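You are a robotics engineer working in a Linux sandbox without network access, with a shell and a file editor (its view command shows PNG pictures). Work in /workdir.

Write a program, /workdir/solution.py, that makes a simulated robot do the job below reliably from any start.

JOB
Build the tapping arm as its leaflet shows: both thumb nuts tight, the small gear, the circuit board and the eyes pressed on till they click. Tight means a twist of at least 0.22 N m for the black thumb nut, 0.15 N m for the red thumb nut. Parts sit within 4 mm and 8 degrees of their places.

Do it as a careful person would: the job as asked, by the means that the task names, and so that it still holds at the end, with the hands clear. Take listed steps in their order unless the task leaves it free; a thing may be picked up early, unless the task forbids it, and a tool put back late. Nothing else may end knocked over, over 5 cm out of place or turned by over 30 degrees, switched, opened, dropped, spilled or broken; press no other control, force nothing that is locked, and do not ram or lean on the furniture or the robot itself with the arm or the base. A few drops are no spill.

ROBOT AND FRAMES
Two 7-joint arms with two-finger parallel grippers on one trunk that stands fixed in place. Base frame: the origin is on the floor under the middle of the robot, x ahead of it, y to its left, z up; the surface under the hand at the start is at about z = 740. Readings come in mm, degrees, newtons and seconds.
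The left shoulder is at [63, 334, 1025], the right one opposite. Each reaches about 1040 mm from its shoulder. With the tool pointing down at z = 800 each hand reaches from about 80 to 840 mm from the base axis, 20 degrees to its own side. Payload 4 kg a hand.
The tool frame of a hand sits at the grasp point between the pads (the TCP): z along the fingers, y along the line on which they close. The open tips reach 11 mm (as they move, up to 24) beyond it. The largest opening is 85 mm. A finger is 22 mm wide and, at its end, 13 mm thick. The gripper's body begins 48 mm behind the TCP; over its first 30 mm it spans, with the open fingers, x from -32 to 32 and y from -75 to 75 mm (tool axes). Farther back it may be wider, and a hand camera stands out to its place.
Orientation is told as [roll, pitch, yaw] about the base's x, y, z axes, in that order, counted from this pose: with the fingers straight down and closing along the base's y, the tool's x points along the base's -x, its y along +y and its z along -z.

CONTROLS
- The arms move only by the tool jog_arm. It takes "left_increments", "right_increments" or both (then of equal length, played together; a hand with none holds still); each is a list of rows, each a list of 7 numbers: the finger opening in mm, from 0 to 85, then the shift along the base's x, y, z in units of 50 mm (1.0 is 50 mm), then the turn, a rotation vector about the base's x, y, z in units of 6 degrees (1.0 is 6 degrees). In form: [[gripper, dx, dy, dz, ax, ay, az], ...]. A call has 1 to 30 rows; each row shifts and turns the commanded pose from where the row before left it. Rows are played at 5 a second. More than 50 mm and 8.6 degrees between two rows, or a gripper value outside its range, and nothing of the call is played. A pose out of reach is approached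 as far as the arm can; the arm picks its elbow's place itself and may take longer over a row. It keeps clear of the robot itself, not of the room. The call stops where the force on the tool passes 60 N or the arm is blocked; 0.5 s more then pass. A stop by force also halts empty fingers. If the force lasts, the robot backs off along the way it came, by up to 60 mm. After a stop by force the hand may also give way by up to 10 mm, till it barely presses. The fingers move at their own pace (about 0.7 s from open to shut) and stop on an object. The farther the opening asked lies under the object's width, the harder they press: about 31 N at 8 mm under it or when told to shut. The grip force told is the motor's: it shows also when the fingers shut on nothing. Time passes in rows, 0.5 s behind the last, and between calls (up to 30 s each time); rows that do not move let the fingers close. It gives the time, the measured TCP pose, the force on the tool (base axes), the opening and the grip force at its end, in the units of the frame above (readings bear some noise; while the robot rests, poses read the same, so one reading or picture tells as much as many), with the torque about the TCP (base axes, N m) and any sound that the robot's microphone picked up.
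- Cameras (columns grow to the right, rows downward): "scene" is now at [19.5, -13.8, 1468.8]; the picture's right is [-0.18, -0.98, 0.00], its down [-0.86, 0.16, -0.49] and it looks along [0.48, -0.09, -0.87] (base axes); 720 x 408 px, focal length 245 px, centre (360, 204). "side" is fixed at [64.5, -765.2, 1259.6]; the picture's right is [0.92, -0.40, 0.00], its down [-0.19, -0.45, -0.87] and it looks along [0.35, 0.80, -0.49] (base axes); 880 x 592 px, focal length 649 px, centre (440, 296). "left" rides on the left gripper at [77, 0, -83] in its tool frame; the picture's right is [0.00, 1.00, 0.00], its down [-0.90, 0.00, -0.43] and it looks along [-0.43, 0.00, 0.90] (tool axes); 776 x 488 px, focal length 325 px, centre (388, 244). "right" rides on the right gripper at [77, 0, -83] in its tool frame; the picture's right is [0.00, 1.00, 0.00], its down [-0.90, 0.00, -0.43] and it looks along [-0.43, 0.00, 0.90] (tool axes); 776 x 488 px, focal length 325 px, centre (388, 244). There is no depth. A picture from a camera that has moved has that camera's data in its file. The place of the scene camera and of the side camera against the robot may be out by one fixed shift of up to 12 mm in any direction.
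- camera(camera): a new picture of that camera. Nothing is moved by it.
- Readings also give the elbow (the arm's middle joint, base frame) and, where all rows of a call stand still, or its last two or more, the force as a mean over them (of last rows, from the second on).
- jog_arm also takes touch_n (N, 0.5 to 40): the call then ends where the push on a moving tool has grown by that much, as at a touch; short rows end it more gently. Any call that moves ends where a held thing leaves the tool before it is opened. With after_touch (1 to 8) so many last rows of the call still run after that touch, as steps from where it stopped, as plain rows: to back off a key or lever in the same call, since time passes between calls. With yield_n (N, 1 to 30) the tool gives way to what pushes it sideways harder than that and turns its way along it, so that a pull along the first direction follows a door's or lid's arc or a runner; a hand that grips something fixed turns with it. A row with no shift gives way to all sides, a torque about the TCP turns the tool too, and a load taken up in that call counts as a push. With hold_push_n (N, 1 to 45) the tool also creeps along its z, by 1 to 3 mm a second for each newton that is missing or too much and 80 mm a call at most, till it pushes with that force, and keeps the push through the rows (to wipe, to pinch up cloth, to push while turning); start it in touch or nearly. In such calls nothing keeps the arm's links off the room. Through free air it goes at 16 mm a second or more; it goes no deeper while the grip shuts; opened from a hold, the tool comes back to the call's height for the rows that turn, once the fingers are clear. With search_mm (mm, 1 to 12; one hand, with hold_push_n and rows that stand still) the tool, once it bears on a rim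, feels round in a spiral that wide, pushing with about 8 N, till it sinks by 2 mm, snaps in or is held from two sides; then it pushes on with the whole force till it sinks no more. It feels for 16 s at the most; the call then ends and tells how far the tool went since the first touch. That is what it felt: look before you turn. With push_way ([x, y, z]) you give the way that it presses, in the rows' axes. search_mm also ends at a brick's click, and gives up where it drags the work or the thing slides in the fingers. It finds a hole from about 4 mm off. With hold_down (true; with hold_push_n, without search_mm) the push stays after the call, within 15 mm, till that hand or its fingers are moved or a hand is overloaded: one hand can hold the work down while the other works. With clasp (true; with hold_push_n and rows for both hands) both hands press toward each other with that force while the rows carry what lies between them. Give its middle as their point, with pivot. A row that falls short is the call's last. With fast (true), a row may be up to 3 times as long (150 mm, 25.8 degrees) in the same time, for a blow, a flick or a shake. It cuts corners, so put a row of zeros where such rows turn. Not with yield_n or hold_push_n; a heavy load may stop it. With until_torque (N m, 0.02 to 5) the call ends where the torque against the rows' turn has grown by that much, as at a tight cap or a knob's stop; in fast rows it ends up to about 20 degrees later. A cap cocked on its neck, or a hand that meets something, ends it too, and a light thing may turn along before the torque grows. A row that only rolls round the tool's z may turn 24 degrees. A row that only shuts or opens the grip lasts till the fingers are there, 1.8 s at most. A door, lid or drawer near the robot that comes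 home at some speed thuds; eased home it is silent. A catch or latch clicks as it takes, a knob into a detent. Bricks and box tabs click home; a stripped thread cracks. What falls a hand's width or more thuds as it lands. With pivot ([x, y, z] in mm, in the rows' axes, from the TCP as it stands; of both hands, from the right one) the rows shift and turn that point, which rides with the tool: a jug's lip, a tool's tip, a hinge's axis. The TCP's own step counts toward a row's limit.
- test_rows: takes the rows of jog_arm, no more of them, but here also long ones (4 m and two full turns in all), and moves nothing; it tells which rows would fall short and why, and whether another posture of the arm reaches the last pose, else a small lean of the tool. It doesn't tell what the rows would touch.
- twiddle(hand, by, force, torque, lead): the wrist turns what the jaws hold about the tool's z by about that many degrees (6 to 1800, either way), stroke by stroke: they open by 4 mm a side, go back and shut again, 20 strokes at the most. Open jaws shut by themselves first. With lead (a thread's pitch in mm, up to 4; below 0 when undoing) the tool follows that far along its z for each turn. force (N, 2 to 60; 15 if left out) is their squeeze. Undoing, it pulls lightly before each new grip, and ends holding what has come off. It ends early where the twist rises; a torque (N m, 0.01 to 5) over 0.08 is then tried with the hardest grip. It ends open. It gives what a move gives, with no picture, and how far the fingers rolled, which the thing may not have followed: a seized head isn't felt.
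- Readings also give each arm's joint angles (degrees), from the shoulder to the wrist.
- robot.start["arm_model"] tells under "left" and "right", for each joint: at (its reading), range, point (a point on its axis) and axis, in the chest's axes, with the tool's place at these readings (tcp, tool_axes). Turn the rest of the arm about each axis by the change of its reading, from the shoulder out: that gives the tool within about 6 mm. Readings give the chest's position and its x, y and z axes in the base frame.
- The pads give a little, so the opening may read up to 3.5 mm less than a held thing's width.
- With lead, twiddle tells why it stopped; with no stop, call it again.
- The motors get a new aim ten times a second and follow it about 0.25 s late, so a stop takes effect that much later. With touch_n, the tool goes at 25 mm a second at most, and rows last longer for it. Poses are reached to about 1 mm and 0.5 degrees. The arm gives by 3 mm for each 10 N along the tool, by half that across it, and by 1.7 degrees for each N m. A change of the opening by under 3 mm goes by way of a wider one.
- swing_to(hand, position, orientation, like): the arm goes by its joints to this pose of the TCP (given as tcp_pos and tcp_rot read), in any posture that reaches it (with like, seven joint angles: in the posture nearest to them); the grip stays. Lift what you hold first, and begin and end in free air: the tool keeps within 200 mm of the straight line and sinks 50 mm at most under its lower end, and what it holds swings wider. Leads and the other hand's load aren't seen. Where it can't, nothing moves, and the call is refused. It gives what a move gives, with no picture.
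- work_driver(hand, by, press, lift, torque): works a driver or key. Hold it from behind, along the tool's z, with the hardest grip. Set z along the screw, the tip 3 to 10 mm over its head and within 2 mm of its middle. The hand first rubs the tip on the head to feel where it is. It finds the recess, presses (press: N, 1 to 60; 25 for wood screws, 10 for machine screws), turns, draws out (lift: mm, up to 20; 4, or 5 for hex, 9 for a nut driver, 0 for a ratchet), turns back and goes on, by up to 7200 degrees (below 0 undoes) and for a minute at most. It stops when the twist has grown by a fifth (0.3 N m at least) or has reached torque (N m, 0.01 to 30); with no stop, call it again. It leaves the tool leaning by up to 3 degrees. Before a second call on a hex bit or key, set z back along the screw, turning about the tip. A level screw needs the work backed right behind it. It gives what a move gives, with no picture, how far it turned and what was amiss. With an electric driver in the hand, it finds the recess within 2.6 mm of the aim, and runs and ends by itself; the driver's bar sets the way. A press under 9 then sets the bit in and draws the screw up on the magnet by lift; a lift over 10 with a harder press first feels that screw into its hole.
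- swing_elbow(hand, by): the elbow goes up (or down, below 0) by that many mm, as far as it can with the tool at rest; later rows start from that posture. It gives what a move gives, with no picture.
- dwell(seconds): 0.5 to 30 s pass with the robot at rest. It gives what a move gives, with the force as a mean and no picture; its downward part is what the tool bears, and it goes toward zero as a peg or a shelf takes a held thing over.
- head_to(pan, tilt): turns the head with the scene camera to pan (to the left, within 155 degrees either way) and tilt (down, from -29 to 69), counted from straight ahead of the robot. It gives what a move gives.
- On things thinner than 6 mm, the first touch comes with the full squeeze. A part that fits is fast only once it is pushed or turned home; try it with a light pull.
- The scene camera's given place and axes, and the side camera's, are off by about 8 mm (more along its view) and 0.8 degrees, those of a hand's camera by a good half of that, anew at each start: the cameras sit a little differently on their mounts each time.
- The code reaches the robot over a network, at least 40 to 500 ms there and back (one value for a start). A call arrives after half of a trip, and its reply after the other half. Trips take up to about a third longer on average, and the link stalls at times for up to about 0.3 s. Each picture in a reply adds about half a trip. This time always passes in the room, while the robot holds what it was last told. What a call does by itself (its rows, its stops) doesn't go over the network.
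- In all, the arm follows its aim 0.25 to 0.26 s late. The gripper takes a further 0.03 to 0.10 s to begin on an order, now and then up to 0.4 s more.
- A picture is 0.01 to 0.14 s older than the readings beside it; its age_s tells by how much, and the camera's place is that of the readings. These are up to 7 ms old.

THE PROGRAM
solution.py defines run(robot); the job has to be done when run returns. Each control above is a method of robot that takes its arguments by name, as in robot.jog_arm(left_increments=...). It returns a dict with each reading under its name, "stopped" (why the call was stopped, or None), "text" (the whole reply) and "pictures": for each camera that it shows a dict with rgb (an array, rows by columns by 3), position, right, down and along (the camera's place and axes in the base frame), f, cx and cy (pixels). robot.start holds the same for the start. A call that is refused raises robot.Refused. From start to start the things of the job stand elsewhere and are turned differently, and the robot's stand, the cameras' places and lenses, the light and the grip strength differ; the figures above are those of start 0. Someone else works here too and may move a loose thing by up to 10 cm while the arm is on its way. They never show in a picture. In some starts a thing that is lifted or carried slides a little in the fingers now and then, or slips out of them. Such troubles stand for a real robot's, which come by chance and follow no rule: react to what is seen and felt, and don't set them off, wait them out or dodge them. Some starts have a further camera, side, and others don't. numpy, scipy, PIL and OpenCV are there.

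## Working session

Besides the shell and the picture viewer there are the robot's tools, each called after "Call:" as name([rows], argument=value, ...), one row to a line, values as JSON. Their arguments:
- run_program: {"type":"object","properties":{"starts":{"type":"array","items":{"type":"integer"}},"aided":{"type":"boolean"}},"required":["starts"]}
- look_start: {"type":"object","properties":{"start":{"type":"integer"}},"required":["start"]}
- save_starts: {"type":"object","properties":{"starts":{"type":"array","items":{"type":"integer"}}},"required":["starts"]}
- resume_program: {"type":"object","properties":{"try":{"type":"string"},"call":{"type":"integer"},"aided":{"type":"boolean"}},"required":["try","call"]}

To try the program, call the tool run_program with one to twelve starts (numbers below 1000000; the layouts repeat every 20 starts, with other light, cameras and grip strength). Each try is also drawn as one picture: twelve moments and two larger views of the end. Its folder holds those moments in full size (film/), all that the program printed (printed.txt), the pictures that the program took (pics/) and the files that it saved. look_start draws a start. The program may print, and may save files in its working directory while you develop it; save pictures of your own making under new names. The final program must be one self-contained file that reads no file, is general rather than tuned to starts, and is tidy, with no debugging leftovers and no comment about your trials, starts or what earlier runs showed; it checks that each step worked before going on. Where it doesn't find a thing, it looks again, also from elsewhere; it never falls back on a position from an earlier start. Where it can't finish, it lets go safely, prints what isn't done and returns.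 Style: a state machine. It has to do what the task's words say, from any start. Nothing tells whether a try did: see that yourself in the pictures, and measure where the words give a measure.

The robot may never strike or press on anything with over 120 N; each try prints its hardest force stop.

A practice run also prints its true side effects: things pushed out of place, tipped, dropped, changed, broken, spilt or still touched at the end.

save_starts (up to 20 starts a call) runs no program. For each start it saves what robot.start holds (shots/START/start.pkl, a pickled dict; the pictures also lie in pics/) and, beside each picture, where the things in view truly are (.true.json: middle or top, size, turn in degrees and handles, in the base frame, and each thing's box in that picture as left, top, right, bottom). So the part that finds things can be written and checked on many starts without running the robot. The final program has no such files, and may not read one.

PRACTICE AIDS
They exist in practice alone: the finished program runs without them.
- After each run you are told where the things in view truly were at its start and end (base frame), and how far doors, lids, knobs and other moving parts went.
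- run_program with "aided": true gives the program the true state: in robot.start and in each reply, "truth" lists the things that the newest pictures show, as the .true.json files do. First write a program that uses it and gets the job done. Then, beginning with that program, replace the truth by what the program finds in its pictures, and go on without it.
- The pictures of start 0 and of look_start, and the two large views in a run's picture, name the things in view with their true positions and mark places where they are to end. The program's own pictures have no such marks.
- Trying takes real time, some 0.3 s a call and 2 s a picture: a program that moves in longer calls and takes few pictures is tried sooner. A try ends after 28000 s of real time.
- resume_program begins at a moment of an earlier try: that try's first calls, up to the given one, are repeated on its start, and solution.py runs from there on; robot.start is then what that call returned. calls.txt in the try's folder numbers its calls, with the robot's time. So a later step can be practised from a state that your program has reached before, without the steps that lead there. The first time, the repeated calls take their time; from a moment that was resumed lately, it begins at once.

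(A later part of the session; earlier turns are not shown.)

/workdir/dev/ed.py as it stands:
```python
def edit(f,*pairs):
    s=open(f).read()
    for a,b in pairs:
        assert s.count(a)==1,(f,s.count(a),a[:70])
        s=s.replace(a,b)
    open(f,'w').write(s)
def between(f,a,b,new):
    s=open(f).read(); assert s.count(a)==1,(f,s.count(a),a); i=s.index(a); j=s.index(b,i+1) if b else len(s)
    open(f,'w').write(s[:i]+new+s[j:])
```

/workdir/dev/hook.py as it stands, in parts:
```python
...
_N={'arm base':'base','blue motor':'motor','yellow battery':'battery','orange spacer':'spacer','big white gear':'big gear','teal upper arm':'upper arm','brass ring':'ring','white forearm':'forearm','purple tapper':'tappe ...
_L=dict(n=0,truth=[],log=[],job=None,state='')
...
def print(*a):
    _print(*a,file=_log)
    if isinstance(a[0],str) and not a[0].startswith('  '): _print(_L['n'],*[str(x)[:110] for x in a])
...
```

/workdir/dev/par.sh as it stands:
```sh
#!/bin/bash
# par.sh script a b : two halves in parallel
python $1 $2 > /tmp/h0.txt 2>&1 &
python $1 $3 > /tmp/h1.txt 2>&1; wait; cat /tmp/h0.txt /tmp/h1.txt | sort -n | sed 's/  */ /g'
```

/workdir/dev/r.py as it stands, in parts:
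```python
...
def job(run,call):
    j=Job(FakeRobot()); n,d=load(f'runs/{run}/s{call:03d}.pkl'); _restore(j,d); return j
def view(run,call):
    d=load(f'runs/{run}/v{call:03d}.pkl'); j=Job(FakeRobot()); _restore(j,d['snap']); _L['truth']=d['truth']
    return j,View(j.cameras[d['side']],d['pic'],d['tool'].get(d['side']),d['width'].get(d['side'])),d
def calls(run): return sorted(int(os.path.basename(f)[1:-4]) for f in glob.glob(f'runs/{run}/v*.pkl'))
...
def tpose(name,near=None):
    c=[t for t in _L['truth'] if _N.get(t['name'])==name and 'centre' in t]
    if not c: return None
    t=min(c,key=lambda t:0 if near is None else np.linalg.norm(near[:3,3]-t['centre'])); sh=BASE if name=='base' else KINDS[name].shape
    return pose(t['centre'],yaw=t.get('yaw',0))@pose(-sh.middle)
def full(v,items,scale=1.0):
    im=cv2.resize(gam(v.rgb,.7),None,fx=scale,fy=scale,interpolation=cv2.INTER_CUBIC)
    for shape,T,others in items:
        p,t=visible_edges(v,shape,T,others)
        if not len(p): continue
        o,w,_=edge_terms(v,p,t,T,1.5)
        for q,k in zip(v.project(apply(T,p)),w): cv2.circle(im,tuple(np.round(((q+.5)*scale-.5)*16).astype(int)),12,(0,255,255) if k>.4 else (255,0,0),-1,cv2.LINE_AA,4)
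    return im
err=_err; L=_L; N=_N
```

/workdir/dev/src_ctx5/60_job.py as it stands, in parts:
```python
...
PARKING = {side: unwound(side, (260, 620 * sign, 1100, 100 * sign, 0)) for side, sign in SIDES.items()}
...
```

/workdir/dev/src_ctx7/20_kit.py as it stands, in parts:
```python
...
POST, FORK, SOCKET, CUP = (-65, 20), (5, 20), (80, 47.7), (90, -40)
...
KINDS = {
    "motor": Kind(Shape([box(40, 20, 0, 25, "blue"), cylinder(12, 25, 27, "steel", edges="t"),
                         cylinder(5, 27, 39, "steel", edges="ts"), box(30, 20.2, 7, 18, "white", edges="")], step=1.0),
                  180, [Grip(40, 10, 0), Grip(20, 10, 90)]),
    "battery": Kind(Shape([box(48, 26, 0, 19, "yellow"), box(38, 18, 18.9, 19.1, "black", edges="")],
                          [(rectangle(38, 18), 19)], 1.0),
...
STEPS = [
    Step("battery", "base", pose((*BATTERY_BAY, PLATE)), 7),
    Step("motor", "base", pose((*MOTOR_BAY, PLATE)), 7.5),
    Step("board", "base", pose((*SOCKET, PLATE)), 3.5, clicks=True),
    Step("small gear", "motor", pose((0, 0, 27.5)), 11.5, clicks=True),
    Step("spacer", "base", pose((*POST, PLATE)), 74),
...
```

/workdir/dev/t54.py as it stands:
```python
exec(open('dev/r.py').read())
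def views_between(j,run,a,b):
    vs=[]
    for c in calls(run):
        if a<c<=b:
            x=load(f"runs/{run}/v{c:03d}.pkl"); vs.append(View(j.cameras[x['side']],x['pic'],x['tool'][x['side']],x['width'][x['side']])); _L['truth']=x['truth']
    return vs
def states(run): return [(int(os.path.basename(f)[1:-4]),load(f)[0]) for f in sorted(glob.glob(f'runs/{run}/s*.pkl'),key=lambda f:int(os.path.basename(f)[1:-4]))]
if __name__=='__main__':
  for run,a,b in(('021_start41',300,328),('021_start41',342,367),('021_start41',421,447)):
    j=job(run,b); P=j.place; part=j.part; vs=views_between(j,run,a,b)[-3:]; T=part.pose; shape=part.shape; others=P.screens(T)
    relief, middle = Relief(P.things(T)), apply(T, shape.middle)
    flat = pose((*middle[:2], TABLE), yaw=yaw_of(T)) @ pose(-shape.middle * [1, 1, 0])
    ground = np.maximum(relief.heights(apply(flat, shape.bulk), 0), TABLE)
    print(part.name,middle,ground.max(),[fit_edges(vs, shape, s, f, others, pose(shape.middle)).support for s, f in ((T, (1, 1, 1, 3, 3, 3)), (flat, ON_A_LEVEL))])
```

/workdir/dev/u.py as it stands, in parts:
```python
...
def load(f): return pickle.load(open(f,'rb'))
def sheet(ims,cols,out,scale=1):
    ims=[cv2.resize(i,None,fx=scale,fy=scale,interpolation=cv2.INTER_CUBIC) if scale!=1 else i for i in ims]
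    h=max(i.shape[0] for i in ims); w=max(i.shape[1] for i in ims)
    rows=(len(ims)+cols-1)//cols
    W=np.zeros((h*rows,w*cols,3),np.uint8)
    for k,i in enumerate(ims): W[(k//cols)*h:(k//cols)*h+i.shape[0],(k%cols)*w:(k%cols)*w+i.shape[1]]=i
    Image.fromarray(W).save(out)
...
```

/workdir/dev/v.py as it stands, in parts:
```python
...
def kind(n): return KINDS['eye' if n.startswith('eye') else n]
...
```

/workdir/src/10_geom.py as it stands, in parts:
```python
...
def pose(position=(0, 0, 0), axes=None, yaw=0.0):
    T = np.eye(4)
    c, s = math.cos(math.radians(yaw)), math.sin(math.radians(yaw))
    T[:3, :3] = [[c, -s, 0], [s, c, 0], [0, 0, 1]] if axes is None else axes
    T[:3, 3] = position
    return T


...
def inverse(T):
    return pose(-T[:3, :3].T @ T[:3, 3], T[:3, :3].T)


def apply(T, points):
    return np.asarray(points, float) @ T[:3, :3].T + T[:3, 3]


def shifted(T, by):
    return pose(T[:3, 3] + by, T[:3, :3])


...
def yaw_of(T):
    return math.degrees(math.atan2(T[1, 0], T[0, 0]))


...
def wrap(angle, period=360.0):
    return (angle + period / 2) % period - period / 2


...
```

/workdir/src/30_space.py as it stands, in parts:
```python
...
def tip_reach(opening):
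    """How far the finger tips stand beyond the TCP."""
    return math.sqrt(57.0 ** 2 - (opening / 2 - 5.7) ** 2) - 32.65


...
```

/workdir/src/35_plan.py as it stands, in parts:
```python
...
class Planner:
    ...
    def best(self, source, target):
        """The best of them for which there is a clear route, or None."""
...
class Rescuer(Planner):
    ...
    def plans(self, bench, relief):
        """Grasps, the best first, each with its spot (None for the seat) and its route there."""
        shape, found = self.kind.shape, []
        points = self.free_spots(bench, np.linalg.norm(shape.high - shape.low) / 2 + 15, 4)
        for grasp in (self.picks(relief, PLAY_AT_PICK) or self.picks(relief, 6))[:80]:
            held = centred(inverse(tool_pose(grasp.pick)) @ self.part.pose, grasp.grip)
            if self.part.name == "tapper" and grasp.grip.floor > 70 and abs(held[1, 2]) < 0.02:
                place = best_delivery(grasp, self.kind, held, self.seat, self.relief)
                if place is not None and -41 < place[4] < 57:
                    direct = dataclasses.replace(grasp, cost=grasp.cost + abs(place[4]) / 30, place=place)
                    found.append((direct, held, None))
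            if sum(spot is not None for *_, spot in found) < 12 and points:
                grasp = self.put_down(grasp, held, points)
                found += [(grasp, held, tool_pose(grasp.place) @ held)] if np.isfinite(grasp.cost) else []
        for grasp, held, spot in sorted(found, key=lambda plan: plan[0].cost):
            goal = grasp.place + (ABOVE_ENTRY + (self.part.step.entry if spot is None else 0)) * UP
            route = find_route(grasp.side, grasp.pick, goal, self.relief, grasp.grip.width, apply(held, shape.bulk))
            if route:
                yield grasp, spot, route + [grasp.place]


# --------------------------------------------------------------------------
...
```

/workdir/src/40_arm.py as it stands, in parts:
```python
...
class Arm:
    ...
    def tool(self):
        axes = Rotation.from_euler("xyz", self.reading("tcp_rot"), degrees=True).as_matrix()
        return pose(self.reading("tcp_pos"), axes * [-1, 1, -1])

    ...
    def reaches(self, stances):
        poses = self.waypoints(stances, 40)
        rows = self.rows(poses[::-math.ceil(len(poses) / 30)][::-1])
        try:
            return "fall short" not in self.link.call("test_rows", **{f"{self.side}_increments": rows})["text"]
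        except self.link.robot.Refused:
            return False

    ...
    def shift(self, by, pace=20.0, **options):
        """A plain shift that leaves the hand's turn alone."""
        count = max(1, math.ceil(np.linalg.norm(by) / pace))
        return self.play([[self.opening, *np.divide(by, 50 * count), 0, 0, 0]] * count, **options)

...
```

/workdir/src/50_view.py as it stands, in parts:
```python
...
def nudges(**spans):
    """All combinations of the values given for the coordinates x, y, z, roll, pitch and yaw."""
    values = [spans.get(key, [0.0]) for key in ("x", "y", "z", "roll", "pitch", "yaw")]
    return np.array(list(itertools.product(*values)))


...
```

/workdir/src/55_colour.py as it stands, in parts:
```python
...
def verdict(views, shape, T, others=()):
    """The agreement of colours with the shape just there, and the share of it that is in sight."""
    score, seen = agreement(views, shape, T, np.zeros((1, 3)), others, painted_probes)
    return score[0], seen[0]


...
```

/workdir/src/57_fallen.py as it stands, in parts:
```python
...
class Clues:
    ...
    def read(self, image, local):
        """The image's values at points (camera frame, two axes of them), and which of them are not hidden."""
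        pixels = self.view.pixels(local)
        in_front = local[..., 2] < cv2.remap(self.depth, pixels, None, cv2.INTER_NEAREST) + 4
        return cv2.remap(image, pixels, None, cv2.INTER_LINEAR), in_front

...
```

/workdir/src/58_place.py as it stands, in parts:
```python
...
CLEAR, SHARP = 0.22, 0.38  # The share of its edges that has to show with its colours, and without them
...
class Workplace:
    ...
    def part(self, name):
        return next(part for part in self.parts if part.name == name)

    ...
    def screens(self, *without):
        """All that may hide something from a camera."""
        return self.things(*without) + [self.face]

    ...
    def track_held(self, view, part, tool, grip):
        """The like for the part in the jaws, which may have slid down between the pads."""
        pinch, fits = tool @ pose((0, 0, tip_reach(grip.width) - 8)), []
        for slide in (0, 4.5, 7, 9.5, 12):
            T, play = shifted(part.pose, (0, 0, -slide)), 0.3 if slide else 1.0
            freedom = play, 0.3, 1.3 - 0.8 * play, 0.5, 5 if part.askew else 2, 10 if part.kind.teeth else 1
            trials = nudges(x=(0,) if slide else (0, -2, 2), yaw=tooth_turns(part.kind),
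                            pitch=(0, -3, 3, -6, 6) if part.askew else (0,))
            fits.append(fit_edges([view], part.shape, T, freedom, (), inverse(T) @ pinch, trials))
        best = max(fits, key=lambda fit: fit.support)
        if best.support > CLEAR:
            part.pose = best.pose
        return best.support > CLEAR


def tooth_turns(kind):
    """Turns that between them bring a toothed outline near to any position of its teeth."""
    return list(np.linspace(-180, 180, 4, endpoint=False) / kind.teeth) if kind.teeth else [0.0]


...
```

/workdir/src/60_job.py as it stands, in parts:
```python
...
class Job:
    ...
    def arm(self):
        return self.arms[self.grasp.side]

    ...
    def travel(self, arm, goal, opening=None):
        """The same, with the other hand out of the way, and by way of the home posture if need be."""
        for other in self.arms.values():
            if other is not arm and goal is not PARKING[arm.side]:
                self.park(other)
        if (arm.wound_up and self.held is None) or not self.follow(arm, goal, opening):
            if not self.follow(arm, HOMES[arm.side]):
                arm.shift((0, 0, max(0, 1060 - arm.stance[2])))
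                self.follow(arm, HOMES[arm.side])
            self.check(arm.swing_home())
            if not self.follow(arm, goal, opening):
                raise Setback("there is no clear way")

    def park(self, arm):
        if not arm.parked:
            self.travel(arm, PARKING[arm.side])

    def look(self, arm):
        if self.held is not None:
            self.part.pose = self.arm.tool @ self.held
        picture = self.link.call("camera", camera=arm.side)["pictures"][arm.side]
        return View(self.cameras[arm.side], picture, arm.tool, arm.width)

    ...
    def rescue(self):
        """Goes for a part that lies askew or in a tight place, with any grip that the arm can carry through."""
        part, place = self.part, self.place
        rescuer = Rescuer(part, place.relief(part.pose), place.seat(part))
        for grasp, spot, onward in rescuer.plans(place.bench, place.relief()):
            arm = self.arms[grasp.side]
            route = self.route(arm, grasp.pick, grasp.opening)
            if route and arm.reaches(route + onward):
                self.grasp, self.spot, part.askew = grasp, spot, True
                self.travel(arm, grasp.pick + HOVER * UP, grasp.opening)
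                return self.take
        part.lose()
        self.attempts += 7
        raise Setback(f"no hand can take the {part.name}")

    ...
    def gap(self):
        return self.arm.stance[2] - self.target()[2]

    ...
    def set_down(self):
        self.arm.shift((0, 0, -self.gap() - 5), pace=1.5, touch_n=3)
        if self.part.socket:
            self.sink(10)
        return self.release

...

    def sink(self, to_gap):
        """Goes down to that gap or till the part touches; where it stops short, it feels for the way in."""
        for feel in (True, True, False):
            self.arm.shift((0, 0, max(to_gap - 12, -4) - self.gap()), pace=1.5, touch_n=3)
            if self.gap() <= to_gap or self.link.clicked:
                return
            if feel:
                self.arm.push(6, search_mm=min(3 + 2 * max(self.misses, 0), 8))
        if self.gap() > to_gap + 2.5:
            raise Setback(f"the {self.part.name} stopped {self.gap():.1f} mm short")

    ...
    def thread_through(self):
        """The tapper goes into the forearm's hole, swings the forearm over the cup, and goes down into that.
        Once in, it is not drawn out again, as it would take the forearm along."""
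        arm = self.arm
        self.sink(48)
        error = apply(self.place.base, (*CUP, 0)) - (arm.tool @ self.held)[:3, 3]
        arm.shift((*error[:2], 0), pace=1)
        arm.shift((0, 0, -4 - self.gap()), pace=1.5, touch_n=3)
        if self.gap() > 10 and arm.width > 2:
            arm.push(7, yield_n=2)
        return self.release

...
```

```bash
cd /workdir; awk '$1>=305 && $1<=395 || ($1==">" && $2>=305 && $2<=395)' runs/022_start45/log.txt | cut -c1-200; echo ----49; awk '$1>=290 && $1<=335 || ($1==">" && $2>=290 && $2<=335)' runs/022_start49/log.txt | cut -c1-200; echo ----51;  awk '$1>=290 && $1<=352 || ($1==">" && $2>=290 && $2<=352)' runs/022_start51/log.txt | cut -c1-200
```

```text
    > 310 jog_arm TOUCH 
    > 311 jog_arm SEARCHED 
    > 312 jog_arm TOUCH 
309 lower gap 0.3 F[-0.5 -0.5  0.5]  
312 verify forearm:[ 0.4  0.6 -0. ] y0.1 t1/1 for=0.49 bas=0.38 upp=0.57 
315 confirm forearm:[ 0.  -0.6  0.3] y-0.1 t3/4 base:[ 0.2 -0.2  0.3] y-0.3 bas=0.41 for=0.42 upp=0.53 
316 choose == tapper right 0.3 w16 lean 0  
316 approach tapper:[-0.  -0.3  0. ] tap=0.30 
320 take w15.7  
326 align tapper:[-0.8 -1.2  0.2] t3/1 base:[ 0.3 -0.2  0.3] y-0.3 forearm:[ 0.4 -0.6  0.3] y-0.1 t4/4 tap=0.65 bas=0.46 for=0.48 
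331 lower gap 69.4 F[ 0.   0.3 -0.2]  
    > 332 jog_arm TOUCH 
    > 333 jog_arm SEARCHED 
331 thread_through gap -3.5 F[-1.3  0.2  1.9]  
338 confirm tapper:- base:[ 0.3 -0.4  0.3] y-0.3 bas=0.46 tap=0.24 [4s]
354 inspect tapper:[ 0.3  0.6 -0.1] t99/98 askew m1.00 1.25  [25s]
    > 381 test_rows all short: row 7, 8, 9, 10, 11, 12, 13, 14, 15, 16, 17, 18, 19, 20, 21, 22 (row 7: the arm would meet the other arm; short by 88.0 mm and 6.0 degrees; another posture of the arm re
    > 382 test_rows ll short: row 7, 8, 9, 10, 11, 12, 13, 14, 15, 16, 17, 18, 19, 20, 21, 22 (row 7: the arm would meet the other arm; short by 110.0 mm and 8.0 degrees; another posture of the arm re
    > 383 test_rows all short: row 7, 8, 9, 10, 11, 12, 13, 14, 15, 16, 17, 18, 19, 20, 21, 22 (row 7: the arm would meet the other arm; short by 88.0 mm and 6.0 degrees; another posture of the arm re
    > 384 test_rows ll short: row 7, 8, 9, 10, 11, 12, 13, 14, 15, 16, 17, 18, 19, 20, 21, 22 (row 7: the arm would meet the other arm; short by 111.0 mm and 8.0 degrees; another posture of the arm re
    > 385 test_rows  the arm would meet the robot's body; short by 25.0 mm and 2.0 degrees; no clear posture reaches the last pose from here; it does with the tool turned by [0.0, -15.0, 0.0] degrees 
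    > 386 test_rows  9: the arm would meet the other arm; short by 36.0 mm and 3.0 degrees; no clear posture reaches the last pose from here; it does with the tool turned by [0.0, -15.0, 0.0] degrees 
    > 387 test_rows 11, 12, 13, 14, 15, 16, 17, 18, 19, 20, 21, 22, 23, 24, 25, 26, 27, 28, 29 (row 9: the arm would meet the other arm; short by 25.0 mm and 2.0 degrees; another posture of the arm re
    > 388 test_rows 1, 12, 13, 14, 15, 16, 17, 18, 19, 20, 21, 22, 23, 24, 25, 26, 27, 28, 29 (row 11: the arm would meet the other arm; short by 28.0 mm and 5.0 degrees; another posture of the arm re
    > 389 test_rows 11, 12, 13, 14, 15, 16, 17, 18, 19, 20, 21, 22, 23, 24, 25, 26, 27, 28, 29 (row 9: the arm would meet the other arm; short by 34.0 mm and 3.0 degrees; another posture of the arm re
    > 390 test_rows 1, 12, 13, 14, 15, 16, 17, 18, 19, 20, 21, 22, 23, 24, 25, 26, 27, 28, 29 (row 11: the arm would meet the other arm; short by 37.0 mm and 7.0 degrees; another posture of the arm re
    > 391 test_rows 10, 11, 12, 13, 14, 15, 16, 17, 18, 19, 20, 21, 22, 23, 24, 25, 26, 27, 28 (row 10: the arm would meet the other arm; short by 0.0 mm and 6.0 degrees; another posture of the arm re
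    > 392 test_rows ld fall short: row 8, 9, 10, 11, 12, 13, 14, 15, 16, 17, 18, 19, 20, 21, 22 (row 8: the arm would meet the other arm; short by 5.0 mm and 7.0 degrees; another posture of the arm re
380 rescue   [11s]
392 inspect tapper:[ 0.6  0.8 -0.5] t98/98 askew m1.00 1.28  [24s]
----49
    > 290 swing_to  [-27.9, 5.4, 31.3, 91.5, -2.9, 83.8, 139.2] [17.1, -1.1, 17.0, 92.1, 0.3, 88.9, 109.7]
294 align black nut:[ -0.    1.  -13.9] t2/0 base:[0.3 1.  0.3] y0.1 bla=0.27 bas=0.58 
299 lower gap -2.9 F[ 0.1 -0.1 -1. ]  
300 verify black nut:[ -0.2   0.9 -14. ] t1/2 bla=0.24 bas=0.56 
304 align black nut:[  0.3   0.6 -14. ] t0/3 base:[0.4 0.8 0.3] y0.2 bla=0.32 bas=0.57 
309 lower gap -4.4 F[-0.4 -0.1  0. ]  
310 verify black nut:[  0.    1.2 -14.4] t0/3 bla=0.26 bas=0.53 
312 take_back   
316 set_down   
319 choose == black nut right 1.4 w34 lean 0  
319 approach black nut:[-0.8 -0.3  0. ] bla=0.59 
323 take w34.1  
330 align black nut:[-0.7 -0.1 -0.4] base:[0.3 0.7 0.3] y0.2 bla=0.51 bas=0.57 
335 lower gap 7.4 F[-0.2  0.1 -0.5]  
----51
291 take w20.0  
297 align forearm:[0.4 0.2 4.9] y-0.7 t1/8 base:[-0.4  0.5  0.2] y-0.5 upper arm:[ 0.1 -0.3  0.6] y-0.6 for=0.33 bas=0.50 upp=0.69 
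    > 303 jog_arm TOUCH 
    > 304 jog_arm SEARCHED 
    > 305 jog_arm TOUCH 
    > 306 jog_arm SEARCHED 
    > 307 jog_arm TOUCH 
302 lower gap 13.0 F[ 0.6 -0.6  0.5]  
310 align forearm:[ 0.  -0.   4.7] y-0.5 t1/7 base:[-0.4  0.4  0.2] y-0.6 upper arm:[ 0.1 -0.5  0.6] y0.3 for=0.37 bas=0.44 upp=0.72 
    > 316 jog_arm TOUCH 
    > 317 jog_arm SEARCHED 
    > 318 jog_arm TOUCH 
    > 319 jog_arm SEARCHED 
    > 320 jog_arm TOUCH 
315 lower gap 13.3 F[ 0.3  0.  -0.1]  
321 take_back   
    > 324 jog_arm TOUCH 
323 set_down   
326 choose == forearm left 2.2 w52 lean 0  
326 approach forearm:[0.1 0.  0. ] y0.3 for=0.59 
330 take w52.0  
336 align forearm:[ 0.1 -0.5 -0.5] y0.2 base:[-0.2  0.4  0.2] y-0.4 upper arm:[ 0.1 -0.3  0.6] y0.3 for=0.47 bas=0.45 upp=0.69 
    > 342 jog_arm TOUCH 
    > 343 jog_arm SEARCHED 
    > 344 jog_arm TOUCH 
341 lower gap -1.1 F[-0.4  0.7  0.8]  
344 verify forearm:[-0.2  0.3 -0. ] y-0.2 t2/2 for=0.47 bas=0.37 upp=0.63 
347 confirm forearm:[-0.4 -0.2 -0.3] y-0.3 t3/4 base:[-0.4  0.4  0.2] y-0.5 bas=0.50 for=0.55 upp=0.57 
348 choose == tapper right 0.0 w16 lean 0  
348 approach tapper:[ 1.3 -1.   0. ] tap=0.42 
```

```bash
cd /workdir && sed -n 326,342p runs/022_start45/calls.txt; ls runs/022_start45/film; cat > dev/t61.py <<'E'
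__name__='x'; exec(open('dev/t54.py').read())
run=sys.argv[1]; ims=[]
for c in map(int,sys.argv[2:]):
    j,v,d=view(run,c); P=j.place
    ims.append(full(v,[(p.shape,p.pose,P.screens(p.pose)) for p in P.parts if p.pose is not None and p.name in os.environ.get('PARTS','tapper forearm')]))
    print(c,[(t['name'],t.get('centre'),t.get('tilt'),t.get('yaw')) for t in d['truth'] if _N.get(t['name'],'-') in os.environ.get('PARTS','tapper forearm')])
sheet(ims,2,'dev/t.png')
E
ls runs/022_start45/v3[23]*.pkl runs/022_start45/v3[45]*.pkl; python dev/t61.py 022_start45 316 327 339 343
```

```text
326 748.5 s jog_arm
327 748.6 s camera
328 751.3 s jog_arm
329 752.0 s jog_arm
330 752.8 s jog_arm
331 753.7 s jog_arm
332 756.0 s jog_arm
333 768.9 s jog_arm
334 774.5 s jog_arm
335 775.6 s jog_arm
336 781.6 s jog_arm
337 782.8 s jog_arm
338 784.3 s jog_arm
339 784.4 s camera
340 785.5 s test_rows
341 786.3 s jog_arm
342 788.6 s jog_arm
00_0s.png
01_34s.png
02_64s.png
03_100s.png
04_156s.png
05_225s.png
06_280s.png
07_404s.png
08_547s.png
09_830s.png
10_986s.png
11_1126s.png
runs/022_start45/v320.pkl
runs/022_start45/v327.pkl
runs/022_start45/v339.pkl
runs/022_start45/v343.pkl
runs/022_start45/v347.pkl
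runs/022_start45/v352.pkl
runs/022_start45/v359.pkl
316 [('white forearm', [343.0, -29.0, 819.0], 4, -144.0), ('purple tapper', [355.0, -290.0, 790.0], 0, -90.0)]
327 [('white forearm', [343.0, -29.0, 819.0], 4, -144.0), ('purple tapper', [311.0, -53.0, 885.0], 1, -85.0)]
339 [('white forearm', [349.0, -79.0, 784.0], 98, 137.0), ('purple tapper', [322.0, -53.0, 785.0], 98, 113.0)]
343 [('white forearm', [349.0, -79.0, 784.0], 98, 137.0), ('purple tapper', [322.0, -53.0, 785.0], 98, 113.0)]
```

View /workdir/dev/t.png

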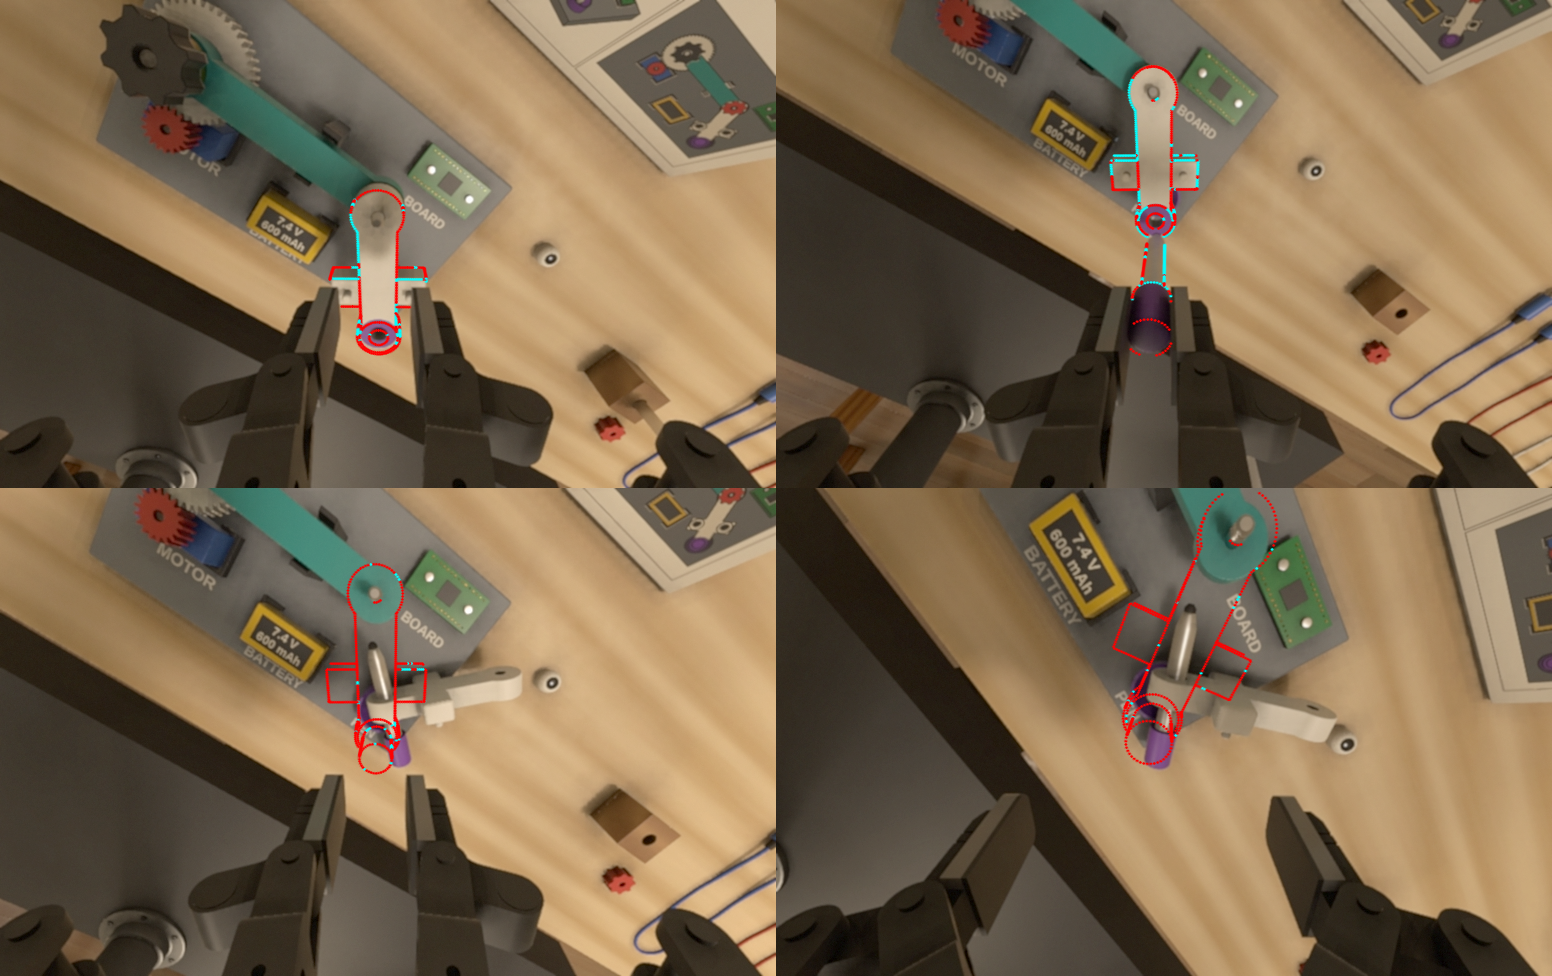

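```bash
cd /workdir && python - <<'E'
exec(open('dev/ed.py').read())
J='src/60_job.py'
edit(J,('''            self.arm.shift((0, 0, max(to_gap - 12, -4) - self.gap()), pace=1.5, touch_n=3)
''','''            self.lower_to(max(to_gap - 12, -4))
'''),('''    def sink(self, to_gap):''','''    def lower_to(self, gap):
        """Goes down to that gap, or till the part touches."""
        if self.gap() > gap:
            self.arm.shift((0, 0, gap - self.gap()), pace=1.5, touch_n=3)

    def sink(self, to_gap):'''),
('''"""Goes down to that gap or till the part touches; where it stops short, it feels for the way in."""''','''"""The like, but where the part stops short, the hand feels for the way in."""'''),
('''        arm.shift((0, 0, -4 - self.gap()), pace=1.5, touch_n=3)
''','''        self.lower_to(-4)
'''),
('''        self.arm.shift((0, 0, -self.gap() - 5), pace=1.5, touch_n=3)
''','''        self.lower_to(-5)
'''),
('''            if route and arm.reaches(route + onward):
''','''            if route:
                self.make_room(arm)
            if route and arm.reaches(route + onward):
'''),
('''        for other in self.arms.values():
            if other is not arm and goal is not PARKING[arm.side]:
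                self.park(other)
''','''        if goal is not PARKING[arm.side]:
            self.make_room(arm)
'''),
('''    def look(self, arm):''','''    def make_room(self, arm):
        for other in self.arms.values():
            if other is not arm:
                self.park(other)

    def look(self, arm):'''))
E
cat > dev/t62.py <<'E'
__name__='x'; exec(open('dev/t54.py').read())
run=sys.argv[1]; ims=[]
_f=fit_edges; last=[]
def fit_edges(*a,**k):
    f=_f(*a,**k); last.append(f); return f
for c in map(int,sys.argv[2:]):
    j,v,d=view(run,c); P=j.place; part=j.part; last.clear(); T0=part.pose
    P.track_held(v,part,d['tool'][j.grasp.side],j.grasp.grip)
    print(c,err(part.name,T0),[('%.2f/%d'%(f.support,f.count),err(part.name,f.pose).split(':')[1]) for f in last])
    ims+= [full(v,[(part.shape,T,())],2)[400:976,440:1112] for T in (T0,part.pose)]
sheet(ims,2,'dev/t.png')
E
python dev/t62.py 022_start49 295
```

```text
295 black nut:[ 0.   1.2 -8. ] [('0.17/20', '[-0.  -0.8 -8.3] t3/0'), ('0.22/28', '[  0.    1.2 -13. ]'), ('0.27/35', '[ -0.    1.  -13.9] t2/0'), ('0.13/17', '[ -0.    1.3 -17.4]'), ('0.15/20', '[ -0.    1.4 -20.2]')]
```

View /workdir/dev/t.png

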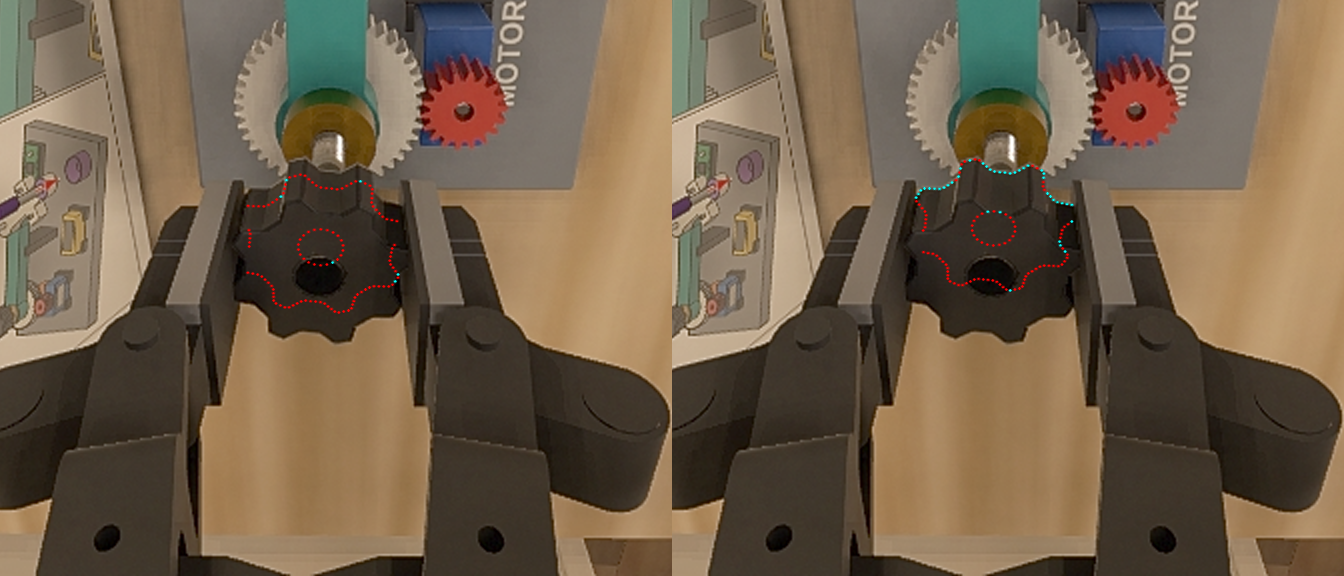

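```bash
cd /workdir && awk '$1>=270 && $1<=295 || ($1==">" && $2>=270 && $2<=295)' runs/022_start49/log.txt | cut -c1-200; sed -n 276,296p runs/022_start49/calls.txt | tr '\n' ';'; cat > dev/t63.py <<'E'
__name__='x'; exec(open('dev/t54.py').read())
run='022_start49'
for c,n in states(run):
    if 275<c<300:
        j=job(run,c); print(c,n,j.part and j.part.pose[:3,3],j.grasp and (j.grasp.side,j.grasp.pick),None if j.held is None else j.held[:3,3])
for c in calls(run):
    if 275<c<300:
        j,v,d=view(run,c); print(c,[(t.get('centre'),t.get('tilt')) for t in d['truth'] if 'black' in t['name']],d['tool'][d['side']][:3,3],d['width'])
E
python dev/t63.py
```

```text
    > 270 jog_arm TOUCH 
270 verify ring:[ 0.1  0.1 -0. ] t0/1 rin=0.44 bas=0.44 
273 confirm ring:[-0.2 -0.3  0.5] base:[0.1 0.6 0.3] y0.1 bas=0.45 rin=0.43 
274 choose == black nut right 0.5 w34 lean 0  
274 approach black nut:[0.2 0.2 0. ] bla=0.56 
281 take w32.6  
    > 286 test_rows right hand would fall short: row 13, 14, 15, 16, 17, 18, 19 (row 13: joint 1 at its end (1 is at the shoulder); short by 5.0 mm and 0.0 degrees; another posture of the arm reaches 
    > 290 swing_to  [-27.9, 5.4, 31.3, 91.5, -2.9, 83.8, 139.2] [17.1, -1.1, 17.0, 92.1, 0.3, 88.9, 109.7]
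294 align black nut:[ -0.    1.  -13.9] t2/0 base:[0.3 1.  0.3] y0.1 bla=0.27 bas=0.58 
276 469.7 s jog_arm;277 474.2 s jog_arm;278 474.4 s test_rows;279 475.1 s jog_arm;280 481.1 s jog_arm;281 481.2 s camera;282 483.3 s jog_arm;283 484.4 s jog_arm;284 486.2 s jog_arm;285 487.6 s jog_arm;286 488.1 s test_rows;287 488.3 s test_rows;288 494.9 s jog_arm;289 500.3 s jog_arm;290 506.2 s swing_to;291 506.3 s test_rows;292 512.9 s jog_arm;293 519.5 s jog_arm;294 521.6 s jog_arm;295 521.7 s camera;296 523.3 s jog_arm;281 take [ 468.2 -396.8  740. ] ('right', array([ 468.2, -396.8,  766.2,   92.4,    0. ])) None
285 carry [ 468.2 -396.8  740. ] ('right', array([ 468.2, -396.8,  766.2,   92.4,    0. ])) [ 0.5  0.  26.2]
294 align [ 468.2 -396.8  740. ] ('right', array([ 468.2, -396.8,  766.2,   92.4,    0. ])) [ 0.5  0.  26.2]
299 lower [518.  119.8 841.1] ('right', array([ 468.2, -396.8,  766.2,   92.4,    0. ])) [ 0.9  0.  32.1]
281 [([468.0, -397.0, 747.0], 0)] [ 468.7 -395.5  822.2] {'left': 32.3, 'right': 45.4}
295 [([518.0, 119.0, 862.0], 0)] [518.  120.6 873.2] {'left': 32.3, 'right': 32.6}
```

```bash
cd /workdir && cat > dev/t64.py <<'E'
__name__='x'; exec(open('dev/t54.py').read())
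for run in sorted(os.path.basename(r) for r in glob.glob('runs/02[012]_*'))[int(sys.argv[1])::2]:
    S=states(run); st=dict(S); prev={c:(S[k-1][1],S[k-2][1]) for k,(c,n) in enumerate(S) if k>1}
    for c in calls(run):
        if c>720 or st.get(c-1)!='align' or prev[c-1]!=('carry','take'): continue
        j,v,d=view(run,c); part=j.part; tool=d['tool'][j.grasp.side]
        t=[t for t in _L['truth'] if _N.get(t['name'])==part.name and 'centre' in t]
        if not t: continue
        m=apply(part.pose,part.shape.middle); t=min(t,key=lambda t:np.linalg.norm(m-t['centre'])); dv=t['centre']-m
        j.place.track_held(v,part,tool,j.grasp.grip); e=apply(part.pose,part.shape.middle)-t['centre']
        if np.abs(dv).max()>2.5 or np.abs(e).max()>2.5: print(run[2]+run[9:],c,part.name,'true shift',dv,'tool',dv@tool[:3,:3],'tilt',t.get('tilt'),'w%.1f'%d['width'][j.grasp.side],'lean %.0f'%j.grasp.pick[4],'err',e)
E
dev/par.sh dev/t64.py 0 1
```

```text
10 209 upper arm true shift [ 0.2 -1.3 -4.2] tool [ 1.3 -0.2 4.2] tilt 6 w19.9 lean 0 err [-0.7 0.2 1. ]
034 148 small gear true shift [0.4 0.1 0.6] tool [ 0.7 0. -0.2] tilt 0 w21.2 lean 40 err [ 0.3 0.2 -5.6]
112 146 small gear true shift [0.2 0.3 2.7] tool [ 0.4 -0.2 -2.7] tilt 0 w20.6 lean 0 err [-1.4 -0.9 -2.3]
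127 109 motor true shift [-0.7 0.1 -2.7] tool [0.7 0.1 2.7] tilt 0 w40.0 lean 0 err [ 0.6 -0.2 -0.9]
135 252 upper arm true shift [-0.5 1. 0.2] tool [ 0.8 -0.8 0.3] tilt 0 w20.1 lean 32 err [ 0.4 -0.9 -4.8]
138 181 battery true shift [-0.4 -0.3 -3.3] tool [-0.3 0.4 3.2] tilt 3 w48.0 lean 0 err [1.9 0. 2.2]
138 582 tapper true shift [-1.5 -0.1 -2.8] tool [-1.4 -0.5 2.8] tilt 0 w15.7 lean 0 err [ 0.5 -0.5 2.7]
139 627 forearm true shift [-0. -0.3 -8.1] tool [-0.9 -0.3 8.1] tilt 13 w20.0 lean 8 err [ 0.2 0.3 -2. ]
246 325 tapper true shift [ 1.5 2.7 -0.2] tool [ 3. -0. 0.2] tilt 0 w16.0 lean 0 err [-1. -1. -0.2]
249 295 black nut true shift [-0. -1.2 8. ] tool [ 1.2 0. -8. ] tilt 0 w32.6 lean 0 err [ -0. 1. -13.9]
251 109 motor true shift [-1.3 0. -6. ] tool [2.9 0.1 5.4] tilt 4 w40.1 lean -16 err [ 1.7 0. -1. ]
251 218 upper arm true shift [ 0. 3.6 -0.1] tool [3.6 0.2 0.1] tilt 1 w20.0 lean 0 err [-0.2 -1.1 0.1]
251 298 forearm true shift [-0.2 0.1 -9.1] tool [-0.1 -0.2 9.1] tilt 8 w20.0 lean 0 err [0.4 0.2 4.9]
253 242 upper arm true shift [-0.2 2.4 -2.8] tool [ 2.4 -0. 2.8] tilt 5 w20.1 lean 0 err [-0.1 -0.3 0.6]
254 163 small gear true shift [ 0.3 -0. -0.3] tool [0. 0.1 0.4] tilt 1 w20.7 lean 40 err [-0. -0. -4.3]
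```

```bash
cd /workdir && cat > dev/t65.py <<'E'
__name__='x'; exec(open('dev/t54.py').read())
out=[]
for run in sorted(os.path.basename(r) for r in glob.glob('runs/02[012]_*'))[int(sys.argv[1])::2]:
    S=states(run); st=dict(S)
    for c in calls(run):
        if c>720 or st.get(c-1) not in('align','verify'): continue
        j,v,d=view(run,c); part=j.part; tool=d['tool'][j.grasp.side]; grip=j.grasp.grip
        if part.name=='tapper' and st[c-1]=='verify': continue
        t=[t for t in _L['truth'] if _N.get(t['name'])==part.name and 'centre' in t]
        if not t: continue
        m=apply(part.pose,part.shape.middle); t=min(t,key=lambda t:np.linalg.norm(m-t['centre']))
        pinch, fits = tool @ pose((0, 0, tip_reach(grip.width) - 8)), []
        for slide in (0, 4.5, 7, 9.5, 12,-4.5,-7,-9.5):
            T, play = shifted(part.pose, (0, 0, -slide)), 0.3 if slide else 1.0
            freedom = play, 0.3, 1.3 - 0.8 * play, 0.5, 5 if part.askew else 2, 10 if part.kind.teeth else 1
            trials = nudges(x=(0,) if slide else (0, -2, 2), yaw=tooth_turns(part.kind), pitch=(0, -3, 3, -6, 6) if part.askew else (0,))
            f=fit_edges([v], part.shape, T, freedom, (), inverse(T) @ pinch, trials)
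            fits.append((slide,f.support,f.count,verdict([v],part.shape,f.pose)[0],apply(f.pose,part.shape.middle)-t['centre']))
        out.append((run,c,st[c-1],part.name,m-t['centre'],fits))
import pickle; pickle.dump(out,open(f'/tmp/held{sys.argv[1]}.pkl','wb'))
E
time dev/par.sh dev/t65.py 0 1; cat > dev/t66.py <<'E'
import pickle,numpy as np
np.set_printoptions(precision=1,suppress=True)
D=pickle.load(open('/tmp/held0.pkl','rb'))+pickle.load(open('/tmp/held1.pkl','rb')); print(len(D))
def ev(n,pen,penup,cw,show=False):
    bad=[]
    for run,c,s,name,e0,fits in D:
        f=max(fits[:n],key=lambda f:f[1]+cw*f[3]-(pen if f[0]>0 else penup if f[0]<0 else 0))
        e=f[4] if f[1]>0.22 else e0
        if np.abs(e).max()>3: bad.append((run[2]+run[9:],c,s,name,f[0],round(f[1],2),e))
    if show:
        for b in bad: print('  ',*b)
    return len(bad)
for n,pen,penup in((5,0,0),(5,.03,0),(5,.06,0),(8,0,0),(8,.03,.03),(8,.03,.06),(8,.06,.06),(8,.06,.1),(8,.1,.1)): print(n,pen,penup,[ev(n,pen,penup,cw) for cw in(0,.1,.2,.4)])
E
python dev/t66.py
```

```text
625
5 0 0 [17, 17, 16, 16]
5 0.03 0 [11, 10, 10, 11]
5 0.06 0 [10, 10, 10, 10]
8 0 0 [13, 13, 13, 13]
8 0.03 0.03 [9, 8, 8, 9]
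8 0.03 0.06 [10, 9, 9, 10]
8 0.06 0.06 [9, 9, 9, 9]
8 0.06 0.1 [9, 9, 9, 9]
8 0.1 0.1 [9, 9, 9, 9]
real	2m51.297s
user	5m18.094s
sys	0m3.128s
```

```bash
cd /workdir && sed -i '$d' dev/t66.py && echo "ev(8,.04,.04,0,True)" >> dev/t66.py && python dev/t66.py
```

```text
625
   010 318 align tapper 0 0.28 [ 1.  -1.2 -9.4]
   139 646 verify forearm 0 0.3 [ 0.3 -0.7 -9.6]
   034 153 verify small gear 0 0.45 [-0.2 -0.2 -4.6]
   249 301 verify black nut 0 0.24 [ -0.2   0.9 -14. ]
   249 305 align black nut 0 0.32 [  0.3   0.6 -14. ]
   249 311 verify black nut 0 0.26 [  0.    1.2 -14.4]
   251 298 align forearm 0 0.32 [1.5 0.9 8.5]
   251 311 align forearm 0 0.37 [ 0.  -0.   4.7]
```

```bash
cd /workdir && python - <<'E'
exec(open('dev/ed.py').read())
edit('src/58_place.py',('''which may have slid down between the pads."""''','''which may have slid between the pads."""'''),
('''        for slide in (0, 4.5, 7, 9.5, 12):
''','''        for slide in (0, 4.5, 7, 9.5, 12, -4.5, -7, -9.5):
'''),('''        best = max(fits, key=lambda fit: fit.support)
        if best.support > CLEAR:
            part.pose = best.pose
        return best.support > CLEAR
''','''        best = max(fits, key=lambda fit: fit.support + 0.04 * (fit is fits[0]))
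        if best.support > CLEAR:
            part.pose = best.pose
'''))
E
ls runs/022_start48 | grep -v pkl; cat > dev/t67.py <<'E'
__name__='x'; exec(open('dev/t54.py').read())
for run in sorted(os.path.basename(r) for r in glob.glob('runs/02[012]_*')):
    S=states(run); st=dict(S); row=[]
    for c in calls(run):
        if c>720 or st.get(c-1)!='confirm' or c<280: continue
        d=load(f'runs/{run}/v{c:03d}.pkl'); k=d['snap']['part']; _L['truth']=d['truth']
        if k is None or k<10 or k==12: continue
        b=tpose('base'); t=tpose('tapper'); f=tpose('forearm')
        if b is None or t is None or f is None: continue
        e=apply(inverse(b)@t,KINDS['tapper'].shape.middle)[:2]-CUP
        row.append('%s %s %.0f'%(STEPS[k].name[:3],e,wrap(yaw_of(f)-yaw_of(b)+53.1)))
    print(run[2]+run[9:],' | '.join(row))
E
python dev/t67.py | sed 's/  */ /g'
```

```text
calls.txt
film
film.png
log.txt
pics
printed.txt
solution.py
010 tap [ 0. -1.] 0 | red [-2. 0.] -1
016 tap [-1. -1.1] -1 | red [-2.2 -1.8] -3 | eye [-2.4 -2.8] -3
017 tap [ 0.7 -0.4] 1 | red [-0.3 0.6] 1 | eye [-0.3 0.6] 1
020 tap [1. 1.] 0 | red [-1. 0.] 0 | eye [-1. 1.] 0
025 tap [-2. -2.] -1 | red [-2. -1.] -1 | eye [-2. -1.] -1
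026 tap [-0.2 -0.5] 0 | red [0.5 1. ] 0 | eye [0.5 1. ] 0
032 tap [0.7 1.6] 1 | red [-0.5 0.9] 0
034 tap [0. 1.] 0 | red [-1. 0.] -1 | eye [-1. 0.] -1
10 red [-3.2 -2.5] -3 | eye [-3.2 -2.5] -3
112 tap [0.7 0.3] 0 | red [-1.4 -0.3] 0 | eye [-1.4 -0.3] 0
12 tap [ 0.9 -0.1] 1 | red [0. 2.] 1 | eye [0. 2.] 1
127 
135 tap [-1. 1.] 0 | red [-1.2 2. ] 0 | eye [-1.2 2. ] 0
138 tap [-0.5 -0.2] -1 | red [-1.8 0.5] -2 | eye [-1.8 0.5] -2
139 tap [0.5 0.6] 1
141 
143 tap [-1. -1.] -1 | red [0. 0.] 0 | eye [0. 0.] 0
15 tap [1. 1.] 2 | red [0. 1.] 1 | eye [1. 2.] 1
244 tap [-1. 1.] 0 | red [-1. 0.] 0 | eye [-1. 0.] 0
245 tap [1. 7.] -80
246 tap [-0.4 -1.5] 0 | red [-0.5 1.2] 1 | eye [-0.5 1.2] 1
247 tap [ 1.3 -0.6] 0 | red [ 0.3 -0.6] 0 | eye [ 0.3 -0.6] 0
248 tap [1.4 0.2] 1 | red [1.4 2.2] 2 | eye [1.4 2.2] 2
249 tap [0. 0.] 0 | red [-1. 0.] 0 | eye [-1. 0.] 0
250 tap [ 0. -1.] 0 | red [-1. -1.] -1 | eye [-1. -1.] -1
251 tap [-1.7 -2.3] -1 | red [-1.7 -1.3] -2 | eye [-1.7 -1.3] -1
253 tap [ 0.8 -1.1] 0 | red [-2.4 -2.8] -2 | eye [-2.4 -2.8] -2
254 tap [0. 0.] 0 | red [1.7 1.6] 2 | eye [1.7 1.6] 2
```

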